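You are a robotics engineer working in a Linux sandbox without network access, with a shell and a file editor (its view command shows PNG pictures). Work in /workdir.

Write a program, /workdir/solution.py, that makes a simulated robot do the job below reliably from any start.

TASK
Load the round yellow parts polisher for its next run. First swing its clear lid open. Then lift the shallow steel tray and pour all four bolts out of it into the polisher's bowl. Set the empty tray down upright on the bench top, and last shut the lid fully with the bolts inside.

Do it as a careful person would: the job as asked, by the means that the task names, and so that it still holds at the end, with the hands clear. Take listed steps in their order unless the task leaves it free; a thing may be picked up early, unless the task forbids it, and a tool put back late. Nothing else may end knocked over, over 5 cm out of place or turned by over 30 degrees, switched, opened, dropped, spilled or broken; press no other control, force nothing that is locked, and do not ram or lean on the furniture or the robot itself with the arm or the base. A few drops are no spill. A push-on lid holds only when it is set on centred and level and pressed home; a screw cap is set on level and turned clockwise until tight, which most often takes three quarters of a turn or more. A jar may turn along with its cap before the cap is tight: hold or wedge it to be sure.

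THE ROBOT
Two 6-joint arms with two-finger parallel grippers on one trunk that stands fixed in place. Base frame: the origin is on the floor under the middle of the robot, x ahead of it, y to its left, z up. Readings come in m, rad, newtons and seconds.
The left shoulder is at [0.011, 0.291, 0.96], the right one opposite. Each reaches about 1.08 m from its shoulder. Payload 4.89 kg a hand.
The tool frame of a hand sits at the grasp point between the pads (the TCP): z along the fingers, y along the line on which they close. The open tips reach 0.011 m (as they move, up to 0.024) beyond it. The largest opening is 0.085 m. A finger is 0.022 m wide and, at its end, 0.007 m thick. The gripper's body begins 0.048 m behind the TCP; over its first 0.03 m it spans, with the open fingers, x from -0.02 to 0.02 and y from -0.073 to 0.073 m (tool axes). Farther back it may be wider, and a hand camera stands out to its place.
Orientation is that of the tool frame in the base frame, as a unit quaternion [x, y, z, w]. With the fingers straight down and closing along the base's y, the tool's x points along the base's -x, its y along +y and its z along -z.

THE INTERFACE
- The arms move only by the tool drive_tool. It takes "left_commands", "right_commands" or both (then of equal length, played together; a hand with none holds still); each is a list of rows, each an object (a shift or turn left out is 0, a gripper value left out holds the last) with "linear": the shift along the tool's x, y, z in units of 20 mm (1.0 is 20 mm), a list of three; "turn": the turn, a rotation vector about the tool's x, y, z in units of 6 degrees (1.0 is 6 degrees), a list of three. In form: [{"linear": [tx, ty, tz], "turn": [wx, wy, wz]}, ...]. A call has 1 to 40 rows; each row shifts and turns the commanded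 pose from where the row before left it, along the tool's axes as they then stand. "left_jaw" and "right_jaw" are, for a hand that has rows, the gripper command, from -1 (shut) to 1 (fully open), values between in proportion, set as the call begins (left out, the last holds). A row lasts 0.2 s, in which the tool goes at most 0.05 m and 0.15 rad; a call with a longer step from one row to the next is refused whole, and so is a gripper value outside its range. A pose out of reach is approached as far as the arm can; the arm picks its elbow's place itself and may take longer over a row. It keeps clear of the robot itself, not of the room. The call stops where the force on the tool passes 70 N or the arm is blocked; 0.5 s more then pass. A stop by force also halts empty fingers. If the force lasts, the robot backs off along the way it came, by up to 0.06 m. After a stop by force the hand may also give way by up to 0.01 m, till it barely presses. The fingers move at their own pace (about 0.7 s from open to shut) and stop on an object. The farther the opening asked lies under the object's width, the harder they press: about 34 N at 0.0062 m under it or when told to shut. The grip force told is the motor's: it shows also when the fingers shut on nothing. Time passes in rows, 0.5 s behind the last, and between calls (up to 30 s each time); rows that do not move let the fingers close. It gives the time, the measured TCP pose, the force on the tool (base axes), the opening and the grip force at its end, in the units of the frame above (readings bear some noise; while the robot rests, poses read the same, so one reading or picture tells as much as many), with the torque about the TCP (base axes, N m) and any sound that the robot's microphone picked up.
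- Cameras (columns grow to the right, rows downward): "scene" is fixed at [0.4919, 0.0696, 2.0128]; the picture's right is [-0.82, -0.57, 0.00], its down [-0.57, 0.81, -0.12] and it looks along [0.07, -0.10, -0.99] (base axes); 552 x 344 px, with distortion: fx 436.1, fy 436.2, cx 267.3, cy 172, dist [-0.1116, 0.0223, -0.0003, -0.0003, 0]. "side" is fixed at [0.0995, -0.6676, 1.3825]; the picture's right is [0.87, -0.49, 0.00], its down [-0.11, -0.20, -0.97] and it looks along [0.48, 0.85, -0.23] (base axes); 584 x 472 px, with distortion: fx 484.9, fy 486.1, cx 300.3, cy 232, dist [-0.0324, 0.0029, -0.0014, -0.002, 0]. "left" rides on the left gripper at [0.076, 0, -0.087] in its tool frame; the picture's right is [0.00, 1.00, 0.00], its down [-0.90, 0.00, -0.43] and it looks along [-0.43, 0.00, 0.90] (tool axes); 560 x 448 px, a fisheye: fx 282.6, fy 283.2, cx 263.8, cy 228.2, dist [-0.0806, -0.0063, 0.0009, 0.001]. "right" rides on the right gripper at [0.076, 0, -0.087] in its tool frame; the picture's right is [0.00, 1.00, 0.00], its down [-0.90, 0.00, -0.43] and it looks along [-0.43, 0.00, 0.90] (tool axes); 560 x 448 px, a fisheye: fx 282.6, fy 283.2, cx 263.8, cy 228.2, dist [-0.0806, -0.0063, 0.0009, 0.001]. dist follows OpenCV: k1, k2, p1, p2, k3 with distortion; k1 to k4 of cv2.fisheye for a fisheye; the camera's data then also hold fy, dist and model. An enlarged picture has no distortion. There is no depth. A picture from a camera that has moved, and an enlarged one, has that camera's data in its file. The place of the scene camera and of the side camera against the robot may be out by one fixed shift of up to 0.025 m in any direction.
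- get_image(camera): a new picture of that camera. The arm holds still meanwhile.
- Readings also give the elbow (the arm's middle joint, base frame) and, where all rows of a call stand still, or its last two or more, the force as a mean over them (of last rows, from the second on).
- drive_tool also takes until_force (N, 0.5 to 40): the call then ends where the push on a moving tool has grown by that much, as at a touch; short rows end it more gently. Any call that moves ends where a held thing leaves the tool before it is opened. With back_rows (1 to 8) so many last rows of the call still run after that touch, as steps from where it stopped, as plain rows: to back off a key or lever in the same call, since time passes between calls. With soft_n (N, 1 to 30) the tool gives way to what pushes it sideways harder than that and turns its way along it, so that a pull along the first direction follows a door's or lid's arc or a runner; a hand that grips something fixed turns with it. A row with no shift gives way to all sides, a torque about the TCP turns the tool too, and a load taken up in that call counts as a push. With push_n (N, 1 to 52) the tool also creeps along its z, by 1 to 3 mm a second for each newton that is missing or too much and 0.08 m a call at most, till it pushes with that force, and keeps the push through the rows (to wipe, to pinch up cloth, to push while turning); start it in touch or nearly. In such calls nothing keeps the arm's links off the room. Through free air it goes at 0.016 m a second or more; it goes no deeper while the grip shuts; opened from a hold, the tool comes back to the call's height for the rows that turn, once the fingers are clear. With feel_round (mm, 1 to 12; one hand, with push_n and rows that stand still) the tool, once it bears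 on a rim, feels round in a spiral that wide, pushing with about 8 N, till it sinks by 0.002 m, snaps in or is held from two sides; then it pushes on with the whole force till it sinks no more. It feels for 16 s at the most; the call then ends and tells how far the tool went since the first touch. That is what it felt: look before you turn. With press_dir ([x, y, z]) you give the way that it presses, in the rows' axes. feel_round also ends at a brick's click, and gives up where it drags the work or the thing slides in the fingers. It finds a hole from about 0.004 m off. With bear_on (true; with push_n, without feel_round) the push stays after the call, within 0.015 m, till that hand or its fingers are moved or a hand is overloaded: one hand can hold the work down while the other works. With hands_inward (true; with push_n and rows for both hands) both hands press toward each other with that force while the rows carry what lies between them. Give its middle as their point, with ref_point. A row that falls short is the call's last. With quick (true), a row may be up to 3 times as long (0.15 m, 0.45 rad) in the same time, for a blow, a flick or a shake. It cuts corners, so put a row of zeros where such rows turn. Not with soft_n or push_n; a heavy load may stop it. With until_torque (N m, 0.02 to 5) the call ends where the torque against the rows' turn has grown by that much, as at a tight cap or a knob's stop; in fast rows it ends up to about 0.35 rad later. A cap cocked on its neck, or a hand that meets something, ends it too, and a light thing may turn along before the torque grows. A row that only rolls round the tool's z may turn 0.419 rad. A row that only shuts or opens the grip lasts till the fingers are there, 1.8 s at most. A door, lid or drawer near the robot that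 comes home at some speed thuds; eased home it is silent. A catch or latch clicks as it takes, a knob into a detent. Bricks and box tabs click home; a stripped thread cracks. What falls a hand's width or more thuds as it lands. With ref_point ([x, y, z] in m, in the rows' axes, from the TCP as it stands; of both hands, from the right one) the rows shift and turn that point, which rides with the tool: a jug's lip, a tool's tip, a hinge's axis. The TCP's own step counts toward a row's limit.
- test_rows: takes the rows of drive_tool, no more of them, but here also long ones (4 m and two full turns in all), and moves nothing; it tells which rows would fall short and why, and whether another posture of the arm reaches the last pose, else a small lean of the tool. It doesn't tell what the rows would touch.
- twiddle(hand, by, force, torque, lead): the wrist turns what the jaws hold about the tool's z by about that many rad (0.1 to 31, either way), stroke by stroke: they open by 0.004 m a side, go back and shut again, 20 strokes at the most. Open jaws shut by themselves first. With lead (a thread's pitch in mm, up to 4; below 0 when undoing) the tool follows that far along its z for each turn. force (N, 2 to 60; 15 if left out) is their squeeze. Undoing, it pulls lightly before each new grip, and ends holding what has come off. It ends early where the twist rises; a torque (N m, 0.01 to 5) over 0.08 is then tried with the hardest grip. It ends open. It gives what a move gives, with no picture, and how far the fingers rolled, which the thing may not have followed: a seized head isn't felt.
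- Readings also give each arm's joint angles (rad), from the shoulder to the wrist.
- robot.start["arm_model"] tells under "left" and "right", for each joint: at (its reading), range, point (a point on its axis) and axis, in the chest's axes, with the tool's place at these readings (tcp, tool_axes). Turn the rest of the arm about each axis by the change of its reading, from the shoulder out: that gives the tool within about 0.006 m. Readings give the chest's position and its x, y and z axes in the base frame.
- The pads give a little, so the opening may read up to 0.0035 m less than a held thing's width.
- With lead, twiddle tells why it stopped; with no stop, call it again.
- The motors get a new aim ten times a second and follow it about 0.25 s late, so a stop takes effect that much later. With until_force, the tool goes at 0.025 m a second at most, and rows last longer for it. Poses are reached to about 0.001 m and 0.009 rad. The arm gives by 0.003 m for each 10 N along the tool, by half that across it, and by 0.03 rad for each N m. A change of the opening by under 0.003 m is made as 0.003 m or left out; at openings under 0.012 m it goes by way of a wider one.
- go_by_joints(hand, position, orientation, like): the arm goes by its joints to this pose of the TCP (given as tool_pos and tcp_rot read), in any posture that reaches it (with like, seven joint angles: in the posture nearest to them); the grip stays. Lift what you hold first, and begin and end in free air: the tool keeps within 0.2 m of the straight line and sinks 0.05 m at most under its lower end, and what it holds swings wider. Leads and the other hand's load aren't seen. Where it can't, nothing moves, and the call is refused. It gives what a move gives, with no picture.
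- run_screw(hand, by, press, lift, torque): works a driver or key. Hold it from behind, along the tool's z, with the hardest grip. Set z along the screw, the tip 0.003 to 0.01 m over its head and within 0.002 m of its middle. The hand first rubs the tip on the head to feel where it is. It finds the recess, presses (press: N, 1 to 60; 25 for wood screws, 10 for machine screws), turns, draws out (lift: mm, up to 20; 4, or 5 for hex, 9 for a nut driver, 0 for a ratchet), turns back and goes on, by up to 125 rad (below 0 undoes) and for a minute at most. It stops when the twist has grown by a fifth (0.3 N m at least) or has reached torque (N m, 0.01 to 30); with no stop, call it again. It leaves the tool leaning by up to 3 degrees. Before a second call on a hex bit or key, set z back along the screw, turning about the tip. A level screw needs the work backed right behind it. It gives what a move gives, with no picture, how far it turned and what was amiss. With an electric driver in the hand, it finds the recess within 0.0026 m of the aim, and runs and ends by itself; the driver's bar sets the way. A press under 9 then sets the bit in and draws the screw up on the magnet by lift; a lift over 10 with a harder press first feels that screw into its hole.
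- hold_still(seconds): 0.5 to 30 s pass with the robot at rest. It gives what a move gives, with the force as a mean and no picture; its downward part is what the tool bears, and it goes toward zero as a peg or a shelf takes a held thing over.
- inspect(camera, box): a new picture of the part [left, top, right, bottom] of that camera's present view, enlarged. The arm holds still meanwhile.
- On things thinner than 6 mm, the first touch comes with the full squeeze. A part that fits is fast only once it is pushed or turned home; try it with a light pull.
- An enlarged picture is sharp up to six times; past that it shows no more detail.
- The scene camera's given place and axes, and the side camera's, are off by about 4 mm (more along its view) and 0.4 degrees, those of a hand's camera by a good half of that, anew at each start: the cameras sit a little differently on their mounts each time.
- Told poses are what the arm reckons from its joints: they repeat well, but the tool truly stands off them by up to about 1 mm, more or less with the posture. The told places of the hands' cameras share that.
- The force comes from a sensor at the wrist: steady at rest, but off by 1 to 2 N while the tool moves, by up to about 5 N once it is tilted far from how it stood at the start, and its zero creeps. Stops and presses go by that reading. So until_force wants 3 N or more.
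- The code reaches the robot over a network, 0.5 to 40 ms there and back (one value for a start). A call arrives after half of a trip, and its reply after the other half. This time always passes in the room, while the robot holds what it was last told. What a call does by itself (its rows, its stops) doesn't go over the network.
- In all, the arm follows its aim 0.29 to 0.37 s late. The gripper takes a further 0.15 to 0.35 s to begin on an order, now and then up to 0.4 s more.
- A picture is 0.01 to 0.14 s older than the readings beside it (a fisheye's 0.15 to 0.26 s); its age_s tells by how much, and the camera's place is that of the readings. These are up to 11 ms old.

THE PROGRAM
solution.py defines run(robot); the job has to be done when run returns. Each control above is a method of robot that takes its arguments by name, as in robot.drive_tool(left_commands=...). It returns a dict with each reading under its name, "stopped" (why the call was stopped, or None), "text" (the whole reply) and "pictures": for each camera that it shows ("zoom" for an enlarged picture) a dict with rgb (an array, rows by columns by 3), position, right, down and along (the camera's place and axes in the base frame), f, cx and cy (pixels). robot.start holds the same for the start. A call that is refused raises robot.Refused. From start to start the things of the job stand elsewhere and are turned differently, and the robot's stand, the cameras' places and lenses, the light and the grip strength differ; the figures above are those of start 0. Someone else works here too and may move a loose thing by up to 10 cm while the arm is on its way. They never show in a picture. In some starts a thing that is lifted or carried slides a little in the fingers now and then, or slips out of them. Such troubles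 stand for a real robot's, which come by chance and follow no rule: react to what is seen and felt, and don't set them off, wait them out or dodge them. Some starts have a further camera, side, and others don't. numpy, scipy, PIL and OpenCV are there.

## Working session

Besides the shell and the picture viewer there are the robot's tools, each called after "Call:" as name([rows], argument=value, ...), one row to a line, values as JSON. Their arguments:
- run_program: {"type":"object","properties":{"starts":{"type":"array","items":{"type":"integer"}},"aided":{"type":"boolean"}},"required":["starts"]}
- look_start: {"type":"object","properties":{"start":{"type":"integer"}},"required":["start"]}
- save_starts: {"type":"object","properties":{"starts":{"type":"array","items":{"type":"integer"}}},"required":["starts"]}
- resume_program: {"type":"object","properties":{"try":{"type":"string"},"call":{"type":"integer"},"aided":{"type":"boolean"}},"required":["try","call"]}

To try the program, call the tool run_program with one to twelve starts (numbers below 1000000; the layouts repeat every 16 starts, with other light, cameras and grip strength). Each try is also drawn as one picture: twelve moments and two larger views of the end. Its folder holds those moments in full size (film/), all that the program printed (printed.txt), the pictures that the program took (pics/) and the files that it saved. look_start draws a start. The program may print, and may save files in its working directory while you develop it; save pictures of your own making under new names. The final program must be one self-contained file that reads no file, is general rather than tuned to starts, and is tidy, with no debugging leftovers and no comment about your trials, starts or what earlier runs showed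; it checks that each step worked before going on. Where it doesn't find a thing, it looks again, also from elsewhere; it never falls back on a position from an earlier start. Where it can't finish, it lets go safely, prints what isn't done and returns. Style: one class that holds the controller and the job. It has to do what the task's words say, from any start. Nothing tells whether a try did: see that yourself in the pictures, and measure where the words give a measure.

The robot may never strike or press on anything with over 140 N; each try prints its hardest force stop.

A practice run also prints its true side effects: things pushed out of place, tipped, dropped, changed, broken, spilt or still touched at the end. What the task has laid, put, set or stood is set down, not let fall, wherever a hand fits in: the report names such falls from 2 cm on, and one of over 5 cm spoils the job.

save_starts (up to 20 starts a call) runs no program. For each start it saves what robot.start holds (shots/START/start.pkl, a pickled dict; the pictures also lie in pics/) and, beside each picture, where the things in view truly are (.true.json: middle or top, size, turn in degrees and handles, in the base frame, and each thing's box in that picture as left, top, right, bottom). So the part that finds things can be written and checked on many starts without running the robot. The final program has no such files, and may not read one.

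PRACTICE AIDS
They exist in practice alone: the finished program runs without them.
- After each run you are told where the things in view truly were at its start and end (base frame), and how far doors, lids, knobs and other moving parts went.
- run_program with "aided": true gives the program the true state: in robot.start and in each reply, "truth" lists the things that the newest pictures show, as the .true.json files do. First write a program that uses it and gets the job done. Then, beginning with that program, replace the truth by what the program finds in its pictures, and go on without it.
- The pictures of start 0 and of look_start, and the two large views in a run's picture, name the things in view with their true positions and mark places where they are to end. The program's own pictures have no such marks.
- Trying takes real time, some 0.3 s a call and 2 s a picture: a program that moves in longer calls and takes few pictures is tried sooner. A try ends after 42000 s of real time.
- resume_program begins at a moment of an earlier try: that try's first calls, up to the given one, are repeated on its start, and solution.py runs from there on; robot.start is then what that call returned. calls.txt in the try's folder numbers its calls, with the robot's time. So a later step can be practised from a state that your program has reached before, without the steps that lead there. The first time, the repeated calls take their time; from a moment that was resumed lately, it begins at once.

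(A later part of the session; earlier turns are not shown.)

Call:
resume_program(try="026_start92", call=42)

```text
start 92: the program ran to its end; ended at 107 s after 1 calls; force stops 0; side effects: parts tray was dropped, not set down; picture: runs/028_start92/film.png
truly, at the start (base frame, m): polisher lid middle [0.761, 0.08, 1.049], turned to -0.0 degrees (shut 0.0, open 95.0); steel parts tray middle [0.506, -0.094, 0.912], turned 9.0 degrees; polisher bowl top [0.77, 0.08, 0.984], turned -90.0 degrees; cover bolt middle [0.45, -0.126, 0.907], turned 100.0 degrees; cover bolt middle [0.472, -0.122, 0.907], turned 106.0 degrees; cover bolt middle [0.494, -0.118, 0.907], turned 100.0 degrees; cover bolt middle [0.516, -0.115, 0.907], turned 106.0 degrees; wash bench top top [0.675, 0.5, 0.9], turned -90.0 degrees
truly, at the end (base frame, m): polisher lid middle [0.883, 0.08, 1.172], turned to 93.1 degrees (shut 0.0, open 95.0); steel parts tray middle [0.542, -0.118, 0.912], turned 6.0 degrees; polisher bowl top [0.77, 0.08, 0.984], turned -90.0 degrees; cover bolt middle [0.46, -0.086, 0.906], turned 97.0 degrees; cover bolt middle [0.437, -0.073, 0.903], turned -83.0 degrees; cover bolt middle [0.551, -0.083, 0.907], turned -149.0 degrees; cover bolt middle [0.564, -0.143, 0.907], turned -2.0 degrees; wash bench top top [0.675, 0.5, 0.9], turned -90.0 degrees; polisher switch middle [0.653, 0.08, 0.929], turned to -12.0 degrees (shut -12.0, open 12.0); polisher disc middle [0.77, 0.08, 0.981], turned to -0.0 degrees (shut 0.0, open 360.0); disc polisher middle [0.774, 0.08, 0.973], turned -90.0 degrees; eight millimetre o-rings drawer middle [0.868, -0.284, 1.108], slid to 0.0 (shut 0.0, open 0.115); dull axle nut middle [0.5, 0.145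, 0.908], turned -90.0 degrees; disc polisher plug middle [0.937, -0.04, 1.07], turned -90.0 degrees; eighteen millimetre o-rings drawer middle [0.868, -0.284, 1.046], slid to -0.0 (shut 0.0, open 0.115); twenty millimetre oil seals drawer middle [0.868, -0.284, 0.984], slid to 0.0 (shut 0.0, open 0.115)
truly, parts that move: polisher lid turns from 0 (shut) to 95 (open) degrees: -0 at the start, -0 to 93.1 on the way, 93.1 at the end; polisher switch turns from -12 (shut) to 12 (open) degrees: -12 at the start, -12 to -12 on the way, -12 at the end; polisher disc turns from 0 (shut) to 360 (open) degrees: -0 at the start, -0 to -0 on the way, -0 at the end; ten millimetre sump rings drawer slides from 0 (shut) to 115 (open) mm: 0 at the start, 0 to 0 on the way, 0 at the end; twenty millimetre oil seals drawer slides from 0 (shut) to 115 (open) mm: 0 at the start, 0 to 0 on the way, 0 at the end; eighteen millimetre o-rings drawer slides from 0 (shut) to 115 (open) mm: -0 at the start, -0 to -0 on the way, -0 at the end; eight millimetre o-rings drawer slides from 0 (shut) to 115 (open) mm: 0 at the start, 0 to 0 on the way, 0 at the end
```

```bash
cd /workdir && cp dev/v2_run025/solution.py solution.py && md5sum solution.py
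```

```text
fd71db341f039070fcdf9d4bd0033083  solution.py
```

Call:
run_program(starts=[96,97,98,99,5120,23457,61442,118707,376828,459911,640011,777770])

```text
start 96: the program ran to its end; ended at 212 s after 76 calls; force stops 0; side effects: none; picture: runs/029_start96/film.png
truly, at the start (base frame, m): polisher lid middle [0.711, 0.03, 1.049], turned to -0.0 degrees (shut 0.0, open 95.0); steel parts tray middle [0.474, -0.035, 0.912], turned 117.0 degrees; polisher bowl top [0.72, 0.03, 0.984], turned -90.0 degrees; cover bolt middle [0.521, -0.078, 0.907], turned -153.0 degrees; cover bolt middle [0.511, -0.059, 0.907], turned -147.0 degrees; cover bolt middle [0.501, -0.039, 0.907], turned -153.0 degrees; cover bolt middle [0.491, -0.02, 0.907], turned -147.0 degrees; wash bench top top [0.625, 0.45, 0.9], turned -90.0 degrees
truly, at the end (base frame, m): polisher lid middle [0.711, 0.03, 1.049], turned to -0.0 degrees (shut 0.0, open 95.0); steel parts tray middle [0.5, -0.026, 0.912], turned 117.0 degrees; polisher bowl top [0.72, 0.03, 0.984], turned -90.0 degrees; cover bolt middle [0.685, -0.008, 0.988], turned -123.0 degrees; cover bolt middle [0.656, 0.031, 0.988], turned -160.0 degrees; cover bolt middle [0.674, 0.012, 0.988], turned -95.0 degrees; cover bolt middle [0.656, 0.042, 0.988], turned -156.0 degrees; wash bench top top [0.625, 0.45, 0.9], turned -90.0 degrees
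truly, parts that move: polisher lid turns from 0 (shut) to 95 (open) degrees: -0 at the start, -0 to 94 on the way, -0 at the end; polisher switch turns from -12 (shut) to 12 (open) degrees: -12 at the start, -12 to -12 on the way, -12 at the end; polisher disc turns from 0 (shut) to 360 (open) degrees: -0 at the start, -0 to -0 on the way, -0 at the end; ultrasonic start key slides from 0 (shut) to 4 (open) mm: -0 at the start, -0 to -0 on the way, -0 at the end; eight millimetre o-rings drawer slides from 0 (shut) to 115 (open) mm: 0 at the start, 0 to 0 on the way, 0 at the end; eighteen millimetre o-rings drawer slides from 0 (shut) to 115 (open) mm: -0 at the start, -0 to -0 on the way, -0 at the end
Done.

start 97: the program ran to its end; ended at 253 s after 94 calls; force stops 0; side effects: none; picture: runs/029_start97/film.png
truly, at the start (base frame, m): polisher lid middle [0.761, 0.03, 1.049], turned to -0.0 degrees (shut 0.0, open 95.0); steel parts tray middle [0.496, 0.076, 0.912], turned 169.0 degrees; polisher bowl top [0.77, 0.03, 0.984], turned -90.0 degrees; cover bolt middle [0.559, 0.086, 0.907], turned -101.0 degrees; cover bolt middle [0.537, 0.091, 0.907], turned -95.0 degrees; cover bolt middle [0.516, 0.095, 0.907], turned -101.0 degrees; cover bolt middle [0.494, 0.099, 0.907], turned -95.0 degrees; wash bench top top [0.675, 0.45, 0.9], turned -90.0 degrees
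truly, at the end (base frame, m): polisher lid middle [0.761, 0.03, 1.049], turned to -0.0 degrees (shut 0.0, open 95.0); steel parts tray middle [0.526, 0.069, 0.912], turned 169.0 degrees; polisher bowl top [0.77, 0.03, 0.984], turned -90.0 degrees; cover bolt middle [0.754, 0.081, 0.989], turned -15.0 degrees; cover bolt middle [0.807, 0.11, 0.987], turned 157.0 degrees; cover bolt middle [0.774, 0.003, 0.988], turned 17.0 degrees; cover bolt middle [0.729, 0.014, 0.988], turned -82.0 degrees; wash bench top top [0.675, 0.45, 0.9], turned -90.0 degrees
truly, parts that move: polisher lid turns from 0 (shut) to 95 (open) degrees: -0 at the start, -0 to 93.2 on the way, -0 at the end; polisher switch turns from -12 (shut) to 12 (open) degrees: -12 at the start, -12 to -12 on the way, -12 at the end; polisher disc turns from 0 (shut) to 360 (open) degrees: -0 at the start, -0 to -0 on the way, 0 at the end; ultrasonic start key slides from 0 (shut) to 4 (open) mm: -0 at the start, -0 to -0 on the way, -0 at the end; eight millimetre o-rings drawer slides from 0 (shut) to 115 (open) mm: 0 at the start, 0 to 0 on the way, 0 at the end; eighteen millimetre o-rings drawer slides from 0 (shut) to 115 (open) mm: -0 at the start, -0 to -0 on the way, -0 at the end; twenty millimetre oil seals drawer slides from 0 (shut) to 115 (open) mm: 0 at the start, 0 to 0 on the way, 0 at the end
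The tray slipped out of the fingers.
The tray isn't empty yet; taking it anew.
Done.

start 98: the program ran to its end; ended at 206 s after 76 calls; force stops 0; side effects: none; picture: runs/029_start98/film.png
truly, at the start (base frame, m): polisher lid middle [0.811, 0.08, 1.049], turned to -0.0 degrees (shut 0.0, open 95.0); steel parts tray middle [0.555, -0.077, 0.912], turned 179.0 degrees; polisher bowl top [0.82, 0.08, 0.984], turned -90.0 degrees; cover bolt middle [0.615, -0.056, 0.907], turned -90.0 degrees; cover bolt middle [0.593, -0.055, 0.907], turned -84.0 degrees; cover bolt middle [0.571, -0.055, 0.907], turned -90.0 degrees; cover bolt middle [0.549, -0.055, 0.907], turned -84.0 degrees; wash bench top top [0.725, 0.5, 0.9], turned -90.0 degrees
truly, at the end (base frame, m): polisher lid middle [0.811, 0.08, 1.049], turned to -0.0 degrees (shut 0.0, open 95.0); steel parts tray middle [0.587, -0.056, 0.912], turned 179.0 degrees; polisher bowl top [0.82, 0.08, 0.984], turned -90.0 degrees; cover bolt middle [0.832, 0.092, 0.988], turned 148.0 degrees; cover bolt middle [0.816, 0.058, 0.988], turned 164.0 degrees; cover bolt middle [0.81, 0.079, 0.991], turned -111.0 degrees; cover bolt middle [0.85, 0.136, 0.988], turned 77.0 degrees; wash bench top top [0.725, 0.5, 0.9], turned -90.0 degrees
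truly, parts that move: polisher lid turns from 0 (shut) to 95 (open) degrees: -0 at the start, -0 to 93.5 on the way, -0 at the end; polisher switch turns from -12 (shut) to 12 (open) degrees: -12 at the start, -12 to -12 on the way, -12 at the end; polisher disc turns from 0 (shut) to 360 (open) degrees: -0 at the start, -0 to -0 on the way, 0 at the end; ultrasonic start key slides from 0 (shut) to 4 (open) mm: -0 at the start, -0 to -0 on the way, -0 at the end; eight millimetre o-rings drawer slides from 0 (shut) to 115 (open) mm: 0 at the start, 0 to 0 on the way, 0 at the end; eighteen millimetre o-rings drawer slides from 0 (shut) to 115 (open) mm: -0 at the start, -0 to -0 on the way, -0 at the end; twenty millimetre oil seals drawer slides from 0 (shut) to 115 (open) mm: 0 at the start, 0 to 0 on the way, 0 at the end; ten millimetre sump rings drawer slides from 0 (shut) to 115 (open) mm: 0 at the start, 0 to 0 on the way, 0 at the end
Done.

start 99: the program ran to its end; ended at 209 s after 73 calls; force stops 0; side effects: none; picture: runs/029_start99/film.png
truly, at the start (base frame, m): polisher lid middle [0.761, 0.08, 1.049], turned to -0.0 degrees (shut 0.0, open 95.0); steel parts tray middle [0.479, -0.004, 0.912], turned 147.0 degrees; polisher bowl top [0.77, 0.08, 0.984], turned -90.0 degrees; cover bolt middle [0.541, -0.019, 0.907], turned -123.0 degrees; cover bolt middle [0.523, -0.007, 0.907], turned -117.0 degrees; cover bolt middle [0.504, 0.005, 0.907], turned -123.0 degrees; cover bolt middle [0.486, 0.018, 0.907], turned -117.0 degrees; wash bench top top [0.675, 0.5, 0.9], turned -90.0 degrees
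truly, at the end (base frame, m): polisher lid middle [0.761, 0.08, 1.049], turned to -0.0 degrees (shut 0.0, open 95.0); steel parts tray middle [0.518, 0.008, 0.912], turned 147.0 degrees; polisher bowl top [0.77, 0.08, 0.984], turned -90.0 degrees; cover bolt middle [0.769, 0.106, 0.988], turned 150.0 degrees; cover bolt middle [0.834, 0.11, 0.988], turned 27.0 degrees; cover bolt middle [0.817, 0.072, 0.989], turned -63.0 degrees; cover bolt middle [0.733, 0.104, 0.988], turned -174.0 degrees; wash bench top top [0.675, 0.5, 0.9], turned -90.0 degrees
truly, parts that move: polisher lid turns from 0 (shut) to 95 (open) degrees: -0 at the start, -0 to 94.2 on the way, -0 at the end; polisher switch turns from -12 (shut) to 12 (open) degrees: -12 at the start, -12 to -12 on the way, -12 at the end; polisher disc turns from 0 (shut) to 360 (open) degrees: -0 at the start, -0 to -0 on the way, 0 at the end; ultrasonic start key slides from 0 (shut) to 4 (open) mm: -0 at the start, -0 to -0 on the way, -0 at the end; eight millimetre o-rings drawer slides from 0 (shut) to 115 (open) mm: 0 at the start, 0 to 0 on the way, 0 at the end; eighteen millimetre o-rings drawer slides from 0 (shut) to 115 (open) mm: -0 at the start, -0 to -0 on the way, -0 at the end
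Done.

start 5120: the program ran to its end; ended at 250 s after 97 calls; force stops 0; side effects: none; picture: runs/029_start5120/film.png
truly, at the start (base frame, m): polisher lid middle [0.711, 0.03, 1.049], turned to -0.0 degrees (shut 0.0, open 95.0); steel parts tray middle [0.474, -0.035, 0.912], turned 117.0 degrees; polisher bowl top [0.72, 0.03, 0.984], turned -90.0 degrees; cover bolt middle [0.521, -0.078, 0.907], turned -153.0 degrees; cover bolt middle [0.511, -0.059, 0.907], turned -147.0 degrees; cover bolt middle [0.501, -0.039, 0.907], turned -153.0 degrees; cover bolt middle [0.491, -0.02, 0.907], turned -147.0 degrees; wash bench top top [0.625, 0.45, 0.9], turned -90.0 degrees
truly, at the end (base frame, m): polisher lid middle [0.711, 0.03, 1.049], turned to -0.0 degrees (shut 0.0, open 95.0); steel parts tray middle [0.501, -0.026, 0.912], turned 118.0 degrees; cover bolt middle [0.693, 0.065, 0.988], turned 109.0 degrees; cover bolt middle [0.691, 0.023, 0.988], turned -106.0 degrees; cover bolt middle [0.707, 0.042, 0.988], turned -122.0 degrees; cover bolt middle [0.685, -0.007, 0.988], turned -54.0 degrees; wash bench top top [0.625, 0.45, 0.9], turned -90.0 degrees
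truly, parts that move: polisher lid turns from 0 (shut) to 95 (open) degrees: -0 at the start, -0 to 94.1 on the way, -0 at the end; polisher switch turns from -12 (shut) to 12 (open) degrees: -12 at the start, -12 to -12 on the way, -12 at the end; polisher disc turns from 0 (shut) to 360 (open) degrees: -0 at the start, -0 to -0 on the way, 0 at the end; ultrasonic start key slides from 0 (shut) to 4 (open) mm: -0 at the start, -0 to -0 on the way, -0 at the end; eight millimetre o-rings drawer slides from 0 (shut) to 115 (open) mm: 0 at the start, 0 to 0 on the way, 0 at the end; eighteen millimetre o-rings drawer slides from 0 (shut) to 115 (open) mm: -0 at the start, -0 to -0 on the way, -0 at the end
The tray slipped out of the fingers.
The tray isn't empty yet; taking it anew.
Done.

start 23457: the program ran to its end; ended at 212 s after 75 calls; force stops 0; side effects: none; picture: runs/029_start23457/film.png
truly, at the start (base frame, m): polisher lid middle [0.761, 0.03, 1.049], turned to -0.0 degrees (shut 0.0, open 95.0); steel parts tray middle [0.496, 0.076, 0.912], turned 169.0 degrees; polisher bowl top [0.77, 0.03, 0.984], turned -90.0 degrees; cover bolt middle [0.559, 0.087, 0.907], turned -101.0 degrees; cover bolt middle [0.537, 0.091, 0.907], turned -95.0 degrees; cover bolt middle [0.516, 0.095, 0.907], turned -101.0 degrees; cover bolt middle [0.494, 0.099, 0.907], turned -95.0 degrees; wash bench top top [0.675, 0.45, 0.9], turned -90.0 degrees
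truly, at the end (base frame, m): polisher lid middle [0.761, 0.03, 1.049], turned to -0.0 degrees (shut 0.0, open 95.0); steel parts tray middle [0.504, 0.073, 0.912], turned 169.0 degrees; cover bolt middle [0.795, -0.02, 0.988], turned -128.0 degrees; cover bolt middle [0.801, -0.031, 0.988], turned 59.0 degrees; cover bolt middle [0.731, -0.005, 0.988], turned -133.0 degrees; cover bolt middle [0.693, 0.004, 0.989], turned 117.0 degrees; wash bench top top [0.675, 0.45, 0.9], turned -90.0 degrees
truly, parts that move: polisher lid turns from 0 (shut) to 95 (open) degrees: -0 at the start, -0 to 93.3 on the way, -0 at the end; polisher switch turns from -12 (shut) to 12 (open) degrees: -12 at the start, -12 to -12 on the way, -12 at the end; polisher disc turns from 0 (shut) to 360 (open) degrees: -0 at the start, -0 to -0 on the way, 0 at the end; ultrasonic start key slides from 0 (shut) to 4 (open) mm: -0 at the start, -0 to -0 on the way, -0 at the end; eight millimetre o-rings drawer slides from 0 (shut) to 115 (open) mm: 0 at the start, 0 to 0 on the way, 0 at the end; eighteen millimetre o-rings drawer slides from 0 (shut) to 115 (open) mm: -0 at the start, -0 to -0 on the way, -0 at the end; twenty millimetre oil seals drawer slides from 0 (shut) to 115 (open) mm: 0 at the start, 0 to 0 on the way, 0 at the end
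Done.

start 61442: the program ran to its end; ended at 201 s after 71 calls; force stops 0; side effects: none; picture: runs/029_start61442/film.png
truly, at the start (base frame, m): polisher lid middle [0.811, 0.08, 1.049], turned to -0.0 degrees (shut 0.0, open 95.0); steel parts tray middle [0.555, -0.077, 0.912], turned 179.0 degrees; polisher bowl top [0.82, 0.08, 0.984], turned -90.0 degrees; cover bolt middle [0.615, -0.056, 0.907], turned -91.0 degrees; cover bolt middle [0.593, -0.056, 0.907], turned -85.0 degrees; cover bolt middle [0.571, -0.055, 0.907], turned -91.0 degrees; cover bolt middle [0.549, -0.055, 0.907], turned -85.0 degrees; wash bench top top [0.725, 0.5, 0.9], turned -90.0 degrees
truly, at the end (base frame, m): polisher lid middle [0.811, 0.08, 1.049], turned to -0.0 degrees (shut 0.0, open 95.0); steel parts tray middle [0.587, -0.056, 0.912], turned 179.0 degrees; polisher bowl top [0.82, 0.08, 0.984], turned -90.0 degrees; cover bolt middle [0.842, 0.125, 0.987], turned -18.0 degrees; cover bolt middle [0.808, 0.115, 0.988], turned 59.0 degrees; cover bolt middle [0.751, 0.092, 0.988], turned -65.0 degrees; cover bolt middle [0.76, 0.115, 0.989], turned -75.0 degrees; wash bench top top [0.725, 0.5, 0.9], turned -90.0 degrees
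truly, parts that move: polisher lid turns from 0 (shut) to 95 (open) degrees: -0 at the start, -0 to 93.4 on the way, -0 at the end; polisher switch turns from -12 (shut) to 12 (open) degrees: -12 at the start, -12 to -12 on the way, -12 at the end; polisher disc turns from 0 (shut) to 360 (open) degrees: -0 at the start, -0 to -0 on the way, -0 at the end; ultrasonic start key slides from 0 (shut) to 4 (open) mm: -0 at the start, -0 to -0 on the way, -0 at the end; eight millimetre o-rings drawer slides from 0 (shut) to 115 (open) mm: 0 at the start, 0 to 0 on the way, 0 at the end; eighteen millimetre o-rings drawer slides from 0 (shut) to 115 (open) mm: -0 at the start, -0 to -0 on the way, -0 at the end; twenty millimetre oil seals drawer slides from 0 (shut) to 115 (open) mm: 0 at the start, 0 to 0 on the way, 0 at the end; ten millimetre sump rings drawer slides from 0 (shut) to 115 (open) mm: 0 at the start, 0 to 0 on the way, 0 at the end
Done.

start 118707: the program ran to its end; ended at 209 s after 75 calls; force stops 0; side effects: none; picture: runs/029_start118707/film.png
truly, at the start (base frame, m): polisher lid middle [0.761, 0.08, 1.049], turned to -0.0 degrees (shut 0.0, open 95.0); steel parts tray middle [0.479, -0.004, 0.912], turned 147.0 degrees; polisher bowl top [0.77, 0.08, 0.984], turned -90.0 degrees; cover bolt middle [0.541, -0.019, 0.907], turned -123.0 degrees; cover bolt middle [0.523, -0.007, 0.907], turned -117.0 degrees; cover bolt middle [0.504, 0.005, 0.907], turned -123.0 degrees; cover bolt middle [0.486, 0.018, 0.907], turned -117.0 degrees; wash bench top top [0.675, 0.5, 0.9], turned -90.0 degrees
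truly, at the end (base frame, m): polisher lid middle [0.761, 0.08, 1.049], turned to -0.0 degrees (shut 0.0, open 95.0); steel parts tray middle [0.52, 0.01, 0.912], turned 146.0 degrees; cover bolt middle [0.769, 0.005, 0.988], turned -56.0 degrees; cover bolt middle [0.729, 0.089, 0.988], turned -99.0 degrees; cover bolt middle [0.745, 0.058, 0.988], turned -95.0 degrees; cover bolt middle [0.788, 0.085, 0.988], turned 73.0 degrees; wash bench top top [0.675, 0.5, 0.9], turned -90.0 degrees
truly, parts that move: polisher lid turns from 0 (shut) to 95 (open) degrees: -0 at the start, -0 to 93.4 on the way, -0 at the end; polisher switch turns from -12 (shut) to 12 (open) degrees: -12 at the start, -12 to -12 on the way, -12 at the end; polisher disc turns from 0 (shut) to 360 (open) degrees: -0 at the start, -0 to -0 on the way, 0 at the end; ultrasonic start key slides from 0 (shut) to 4 (open) mm: -0 at the start, -0 to -0 on the way, -0 at the end; eight millimetre o-rings drawer slides from 0 (shut) to 115 (open) mm: 0 at the start, 0 to 0 on the way, 0 at the end; eighteen millimetre o-rings drawer slides from 0 (shut) to 115 (open) mm: -0 at the start, -0 to -0 on the way, -0 at the end
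Done.

start 376828: the program ran to its end; ended at 267 s after 100 calls; force stops 0; side effects: none; picture: runs/029_start376828/film.png
truly, at the start (base frame, m): polisher lid middle [0.761, 0.08, 1.049], turned to -0.0 degrees (shut 0.0, open 95.0); steel parts tray middle [0.506, -0.094, 0.912], turned 9.0 degrees; polisher bowl top [0.77, 0.08, 0.984], turned -90.0 degrees; cover bolt middle [0.45, -0.126, 0.907], turned 100.0 degrees; cover bolt middle [0.472, -0.122, 0.907], turned 106.0 degrees; cover bolt middle [0.494, -0.118, 0.907], turned 100.0 degrees; cover bolt middle [0.516, -0.115, 0.907], turned 106.0 degrees; wash bench top top [0.675, 0.5, 0.9], turned -90.0 degrees
truly, at the end (base frame, m): polisher lid middle [0.761, 0.08, 1.049], turned to -0.0 degrees (shut 0.0, open 95.0); steel parts tray middle [0.537, -0.071, 0.912], turned 10.0 degrees; polisher bowl top [0.77, 0.08, 0.984], turned -90.0 degrees; cover bolt middle [0.783, 0.044, 0.988], turned -171.0 degrees; cover bolt middle [0.786, 0.132, 0.988], turned 132.0 degrees; cover bolt middle [0.726, 0.133, 0.987], turned 109.0 degrees; cover bolt middle [0.762, 0.144, 0.989], turned -42.0 degrees; wash bench top top [0.675, 0.5, 0.9], turned -90.0 degrees
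truly, parts that move: polisher lid turns from 0 (shut) to 95 (open) degrees: -0 at the start, -0 to 92.9 on the way, -0 at the end; polisher switch turns from -12 (shut) to 12 (open) degrees: -12 at the start, -12 to -12 on the way, -12 at the end; polisher disc turns from 0 (shut) to 360 (open) degrees: -0 at the start, -0 to -0 on the way, -0 at the end; ultrasonic start key slides from 0 (shut) to 4 (open) mm: -0 at the start, -0 to -0 on the way, -0 at the end; eight millimetre o-rings drawer slides from 0 (shut) to 115 (open) mm: 0 at the start, 0 to 0 on the way, 0 at the end; eighteen millimetre o-rings drawer slides from 0 (shut) to 115 (open) mm: -0 at the start, -0 to -0 on the way, -0 at the end; twenty millimetre oil seals drawer slides from 0 (shut) to 115 (open) mm: 0 at the start, 0 to 0 on the way, 0 at the end; ten millimetre sump rings drawer slides from 0 (shut) to 115 (open) mm: 0 at the start, 0 to 0 on the way, 0 at the end
The tray isn't empty yet; taking it anew.
Done.

start 459911: the program ran to its end; ended at 193 s after 71 calls; force stops 0; side effects: none; picture: runs/029_start459911/film.png
truly, at the start (base frame, m): polisher lid middle [0.811, 0.08, 1.049], turned to -0.0 degrees (shut 0.0, open 95.0); steel parts tray middle [0.59, -0.067, 0.912], turned -94.0 degrees; polisher bowl top [0.82, 0.08, 0.984], turned -90.0 degrees; cover bolt middle [0.572, -0.006, 0.907], turned -4.0 degrees; cover bolt middle [0.571, -0.028, 0.907], turned 2.0 degrees; cover bolt middle [0.569, -0.05, 0.907], turned -4.0 degrees; cover bolt middle [0.568, -0.072, 0.907], turned 2.0 degrees; wash bench top top [0.725, 0.5, 0.9], turned -90.0 degrees
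truly, at the end (base frame, m): polisher lid middle [0.811, 0.08, 1.049], turned to -0.0 degrees (shut 0.0, open 95.0); steel parts tray middle [0.589, -0.067, 0.912], turned -93.0 degrees; cover bolt middle [0.789, 0.091, 0.987], turned 127.0 degrees; cover bolt middle [0.815, 0.031, 0.988], turned -147.0 degrees; cover bolt middle [0.83, 0.053, 0.988], turned 169.0 degrees; cover bolt middle [0.794, 0.046, 0.988], turned -130.0 degrees; wash bench top top [0.725, 0.5, 0.9], turned -90.0 degrees
truly, parts that move: polisher lid turns from 0 (shut) to 95 (open) degrees: -0 at the start, -0 to 93.9 on the way, -0 at the end; polisher switch turns from -12 (shut) to 12 (open) degrees: -12 at the start, -12 to -12 on the way, -12 at the end; polisher disc turns from 0 (shut) to 360 (open) degrees: -0 at the start, -0 to -0 on the way, -0 at the end; ultrasonic start key slides from 0 (shut) to 4 (open) mm: -0 at the start, -0 to -0 on the way, -0 at the end; eight millimetre o-rings drawer slides from 0 (shut) to 115 (open) mm: 0 at the start, 0 to 0 on the way, 0 at the end; eighteen millimetre o-rings drawer slides from 0 (shut) to 115 (open) mm: -0 at the start, -0 to -0 on the way, -0 at the end; twenty millimetre oil seals drawer slides from 0 (shut) to 115 (open) mm: 0 at the start, 0 to 0 on the way, 0 at the end; ten millimetre sump rings drawer slides from 0 (shut) to 115 (open) mm: 0 at the start, 0 to 0 on the way, 0 at the end
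Done.

start 640011: the program ran to its end; ended at 202 s after 71 calls; force stops 0; side effects: none; picture: runs/029_start640011/film.png
truly, at the start (base frame, m): polisher lid middle [0.761, 0.08, 1.049], turned to -0.0 degrees (shut 0.0, open 95.0); steel parts tray middle [0.536, 0.098, 0.912], turned 175.0 degrees; polisher bowl top [0.77, 0.08, 0.984], turned -90.0 degrees; cover bolt middle [0.598, 0.114, 0.907], turned -95.0 degrees; cover bolt middle [0.576, 0.116, 0.907], turned -89.0 degrees; cover bolt middle [0.554, 0.118, 0.907], turned -95.0 degrees; cover bolt middle [0.532, 0.12, 0.907], turned -89.0 degrees; wash bench top top [0.675, 0.5, 0.9], turned -90.0 degrees
truly, at the end (base frame, m): polisher lid middle [0.761, 0.08, 1.049], turned to -0.0 degrees (shut 0.0, open 95.0); steel parts tray middle [0.535, 0.097, 0.912], turned 175.0 degrees; polisher bowl top [0.77, 0.08, 0.984], turned -90.0 degrees; cover bolt middle [0.744, 0.089, 0.988], turned -164.0 degrees; cover bolt middle [0.793, 0.062, 0.987], turned 70.0 degrees; cover bolt middle [0.773, 0.111, 0.987], turned 172.0 degrees; cover bolt middle [0.786, 0.149, 0.987], turned 69.0 degrees; wash bench top top [0.675, 0.5, 0.9], turned -90.0 degrees
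truly, parts that move: polisher lid turns from 0 (shut) to 95 (open) degrees: -0 at the start, -0 to 94 on the way, -0 at the end; polisher switch turns from -12 (shut) to 12 (open) degrees: -12 at the start, -12 to -12 on the way, -12 at the end; polisher disc turns from 0 (shut) to 360 (open) degrees: -0 at the start, -0 to -0 on the way, 0 at the end; ultrasonic start key slides from 0 (shut) to 4 (open) mm: -0 at the start, -0 to -0 on the way, -0 at the end; eight millimetre o-rings drawer slides from 0 (shut) to 115 (open) mm: 0 at the start, 0 to 0 on the way, 0 at the end; eighteen millimetre o-rings drawer slides from 0 (shut) to 115 (open) mm: -0 at the start, -0 to -0 on the way, -0 at the end; twenty millimetre oil seals drawer slides from 0 (shut) to 115 (open) mm: 0 at the start, 0 to 0 on the way, 0 at the end
Done.

start 777770: the program ran to its end; ended at 206 s after 73 calls; force stops 0; side effects: none; picture: runs/029_start777770/film.png
truly, at the start (base frame, m): polisher lid middle [0.811, 0.03, 1.049], turned to -0.0 degrees (shut 0.0, open 95.0); steel parts tray middle [0.536, -0.091, 0.912], turned 151.0 degrees; polisher bowl top [0.82, 0.03, 0.984], turned -90.0 degrees; cover bolt middle [0.599, -0.101, 0.907], turned -119.0 degrees; cover bolt middle [0.58, -0.09, 0.907], turned -113.0 degrees; cover bolt middle [0.561, -0.08, 0.907], turned -119.0 degrees; cover bolt middle [0.541, -0.069, 0.907], turned -113.0 degrees; wash bench top top [0.725, 0.45, 0.9], turned -90.0 degrees
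truly, at the end (base frame, m): polisher lid middle [0.811, 0.03, 1.049], turned to -0.0 degrees (shut 0.0, open 95.0); steel parts tray middle [0.572, -0.074, 0.912], turned 152.0 degrees; polisher bowl top [0.82, 0.03, 0.984], turned -90.0 degrees; cover bolt middle [0.846, 0.002, 0.988], turned 60.0 degrees; cover bolt middle [0.878, 0.008, 0.988], turned -131.0 degrees; cover bolt middle [0.833, 0.004, 0.988], turned -116.0 degrees; cover bolt middle [0.863, -0.015, 0.988], turned -43.0 degrees; wash bench top top [0.725, 0.45, 0.9], turned -90.0 degrees
truly, parts that move: polisher lid turns from 0 (shut) to 95 (open) degrees: -0 at the start, -0 to 94.8 on the way, -0 at the end; polisher switch turns from -12 (shut) to 12 (open) degrees: -12 at the start, -12 to -12 on the way, -12 at the end; polisher disc turns from 0 (shut) to 360 (open) degrees: -0 at the start, -0 to -0 on the way, -0 at the end; ultrasonic start key slides from 0 (shut) to 4 (open) mm: -0 at the start, -0 to -0 on the way, -0 at the end; eight millimetre o-rings drawer slides from 0 (shut) to 115 (open) mm: 0 at the start, 0 to 0 on the way, 0 at the end; eighteen millimetre o-rings drawer slides from 0 (shut) to 115 (open) mm: -0 at the start, -0 to -0 on the way, -0 at the end
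Done.
```

```bash
cd /workdir && md5sum solution.py dev/v2_run025/solution.py; grep -nE "pickle|Dbg|open\(|truth|sleep" solution.py; grep -c "^class " solution.py; tail -4 solution.py; for r in 025 026 029; do grep -l "slipped out" runs/${r}_*/printed.txt; done; grep -L "^Done" runs/02[569]_*/printed.txt
```

```text
fd71db341f039070fcdf9d4bd0033083  solution.py
fd71db341f039070fcdf9d4bd0033083  dev/v2_run025/solution.py
1


def run(robot):
    PolisherJob(robot).run()
runs/025_start20391/printed.txt
runs/026_start92/printed.txt
runs/026_start95/printed.txt
runs/029_start5120/printed.txt
runs/029_start97/printed.txt
runs/026_start88/printed.txt
runs/026_start92/printed.txt
```

View /workdir/runs/029_start777770/film.png

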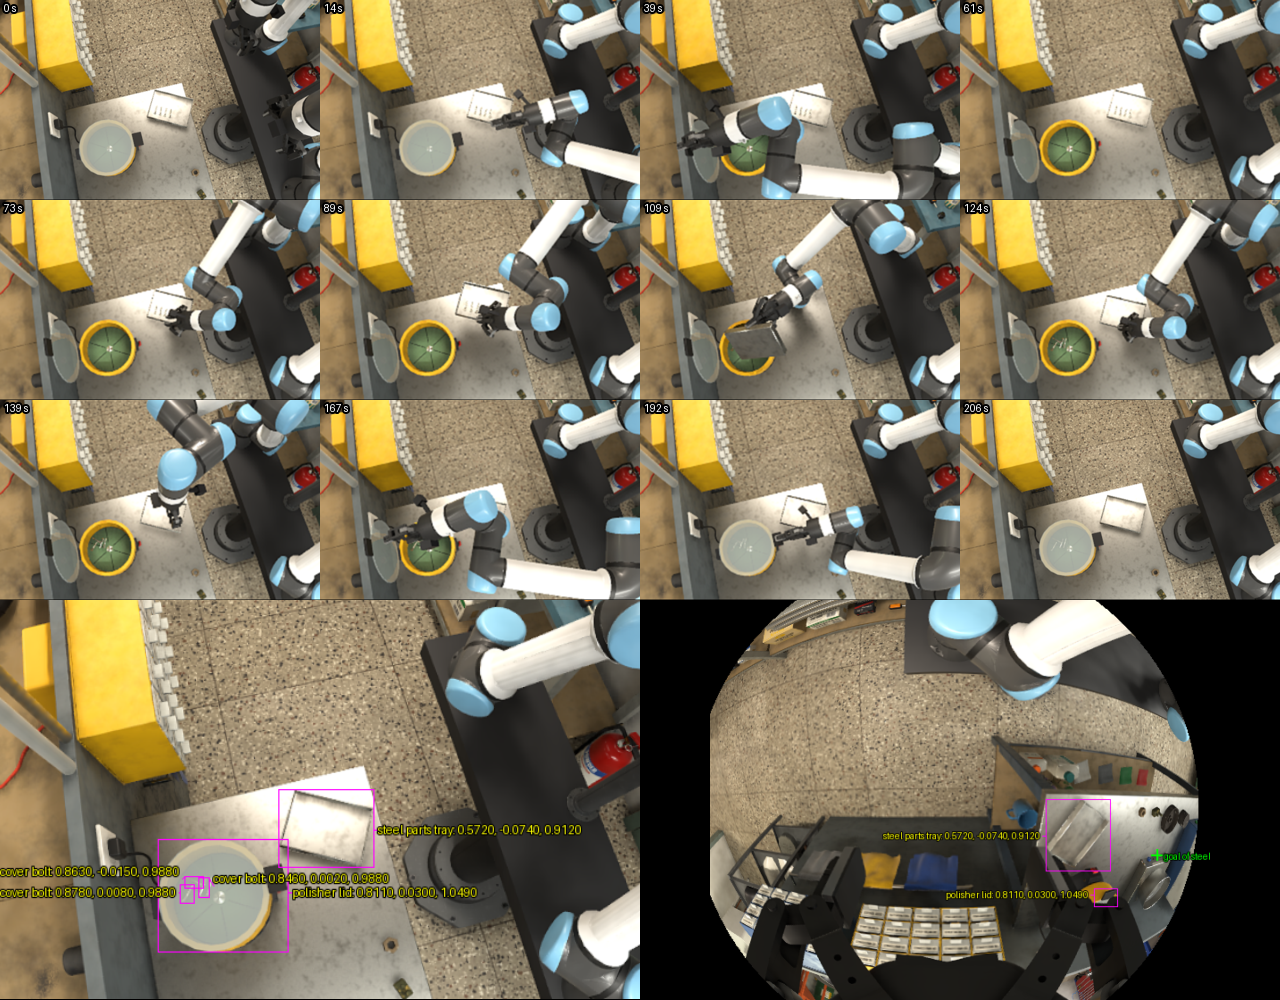

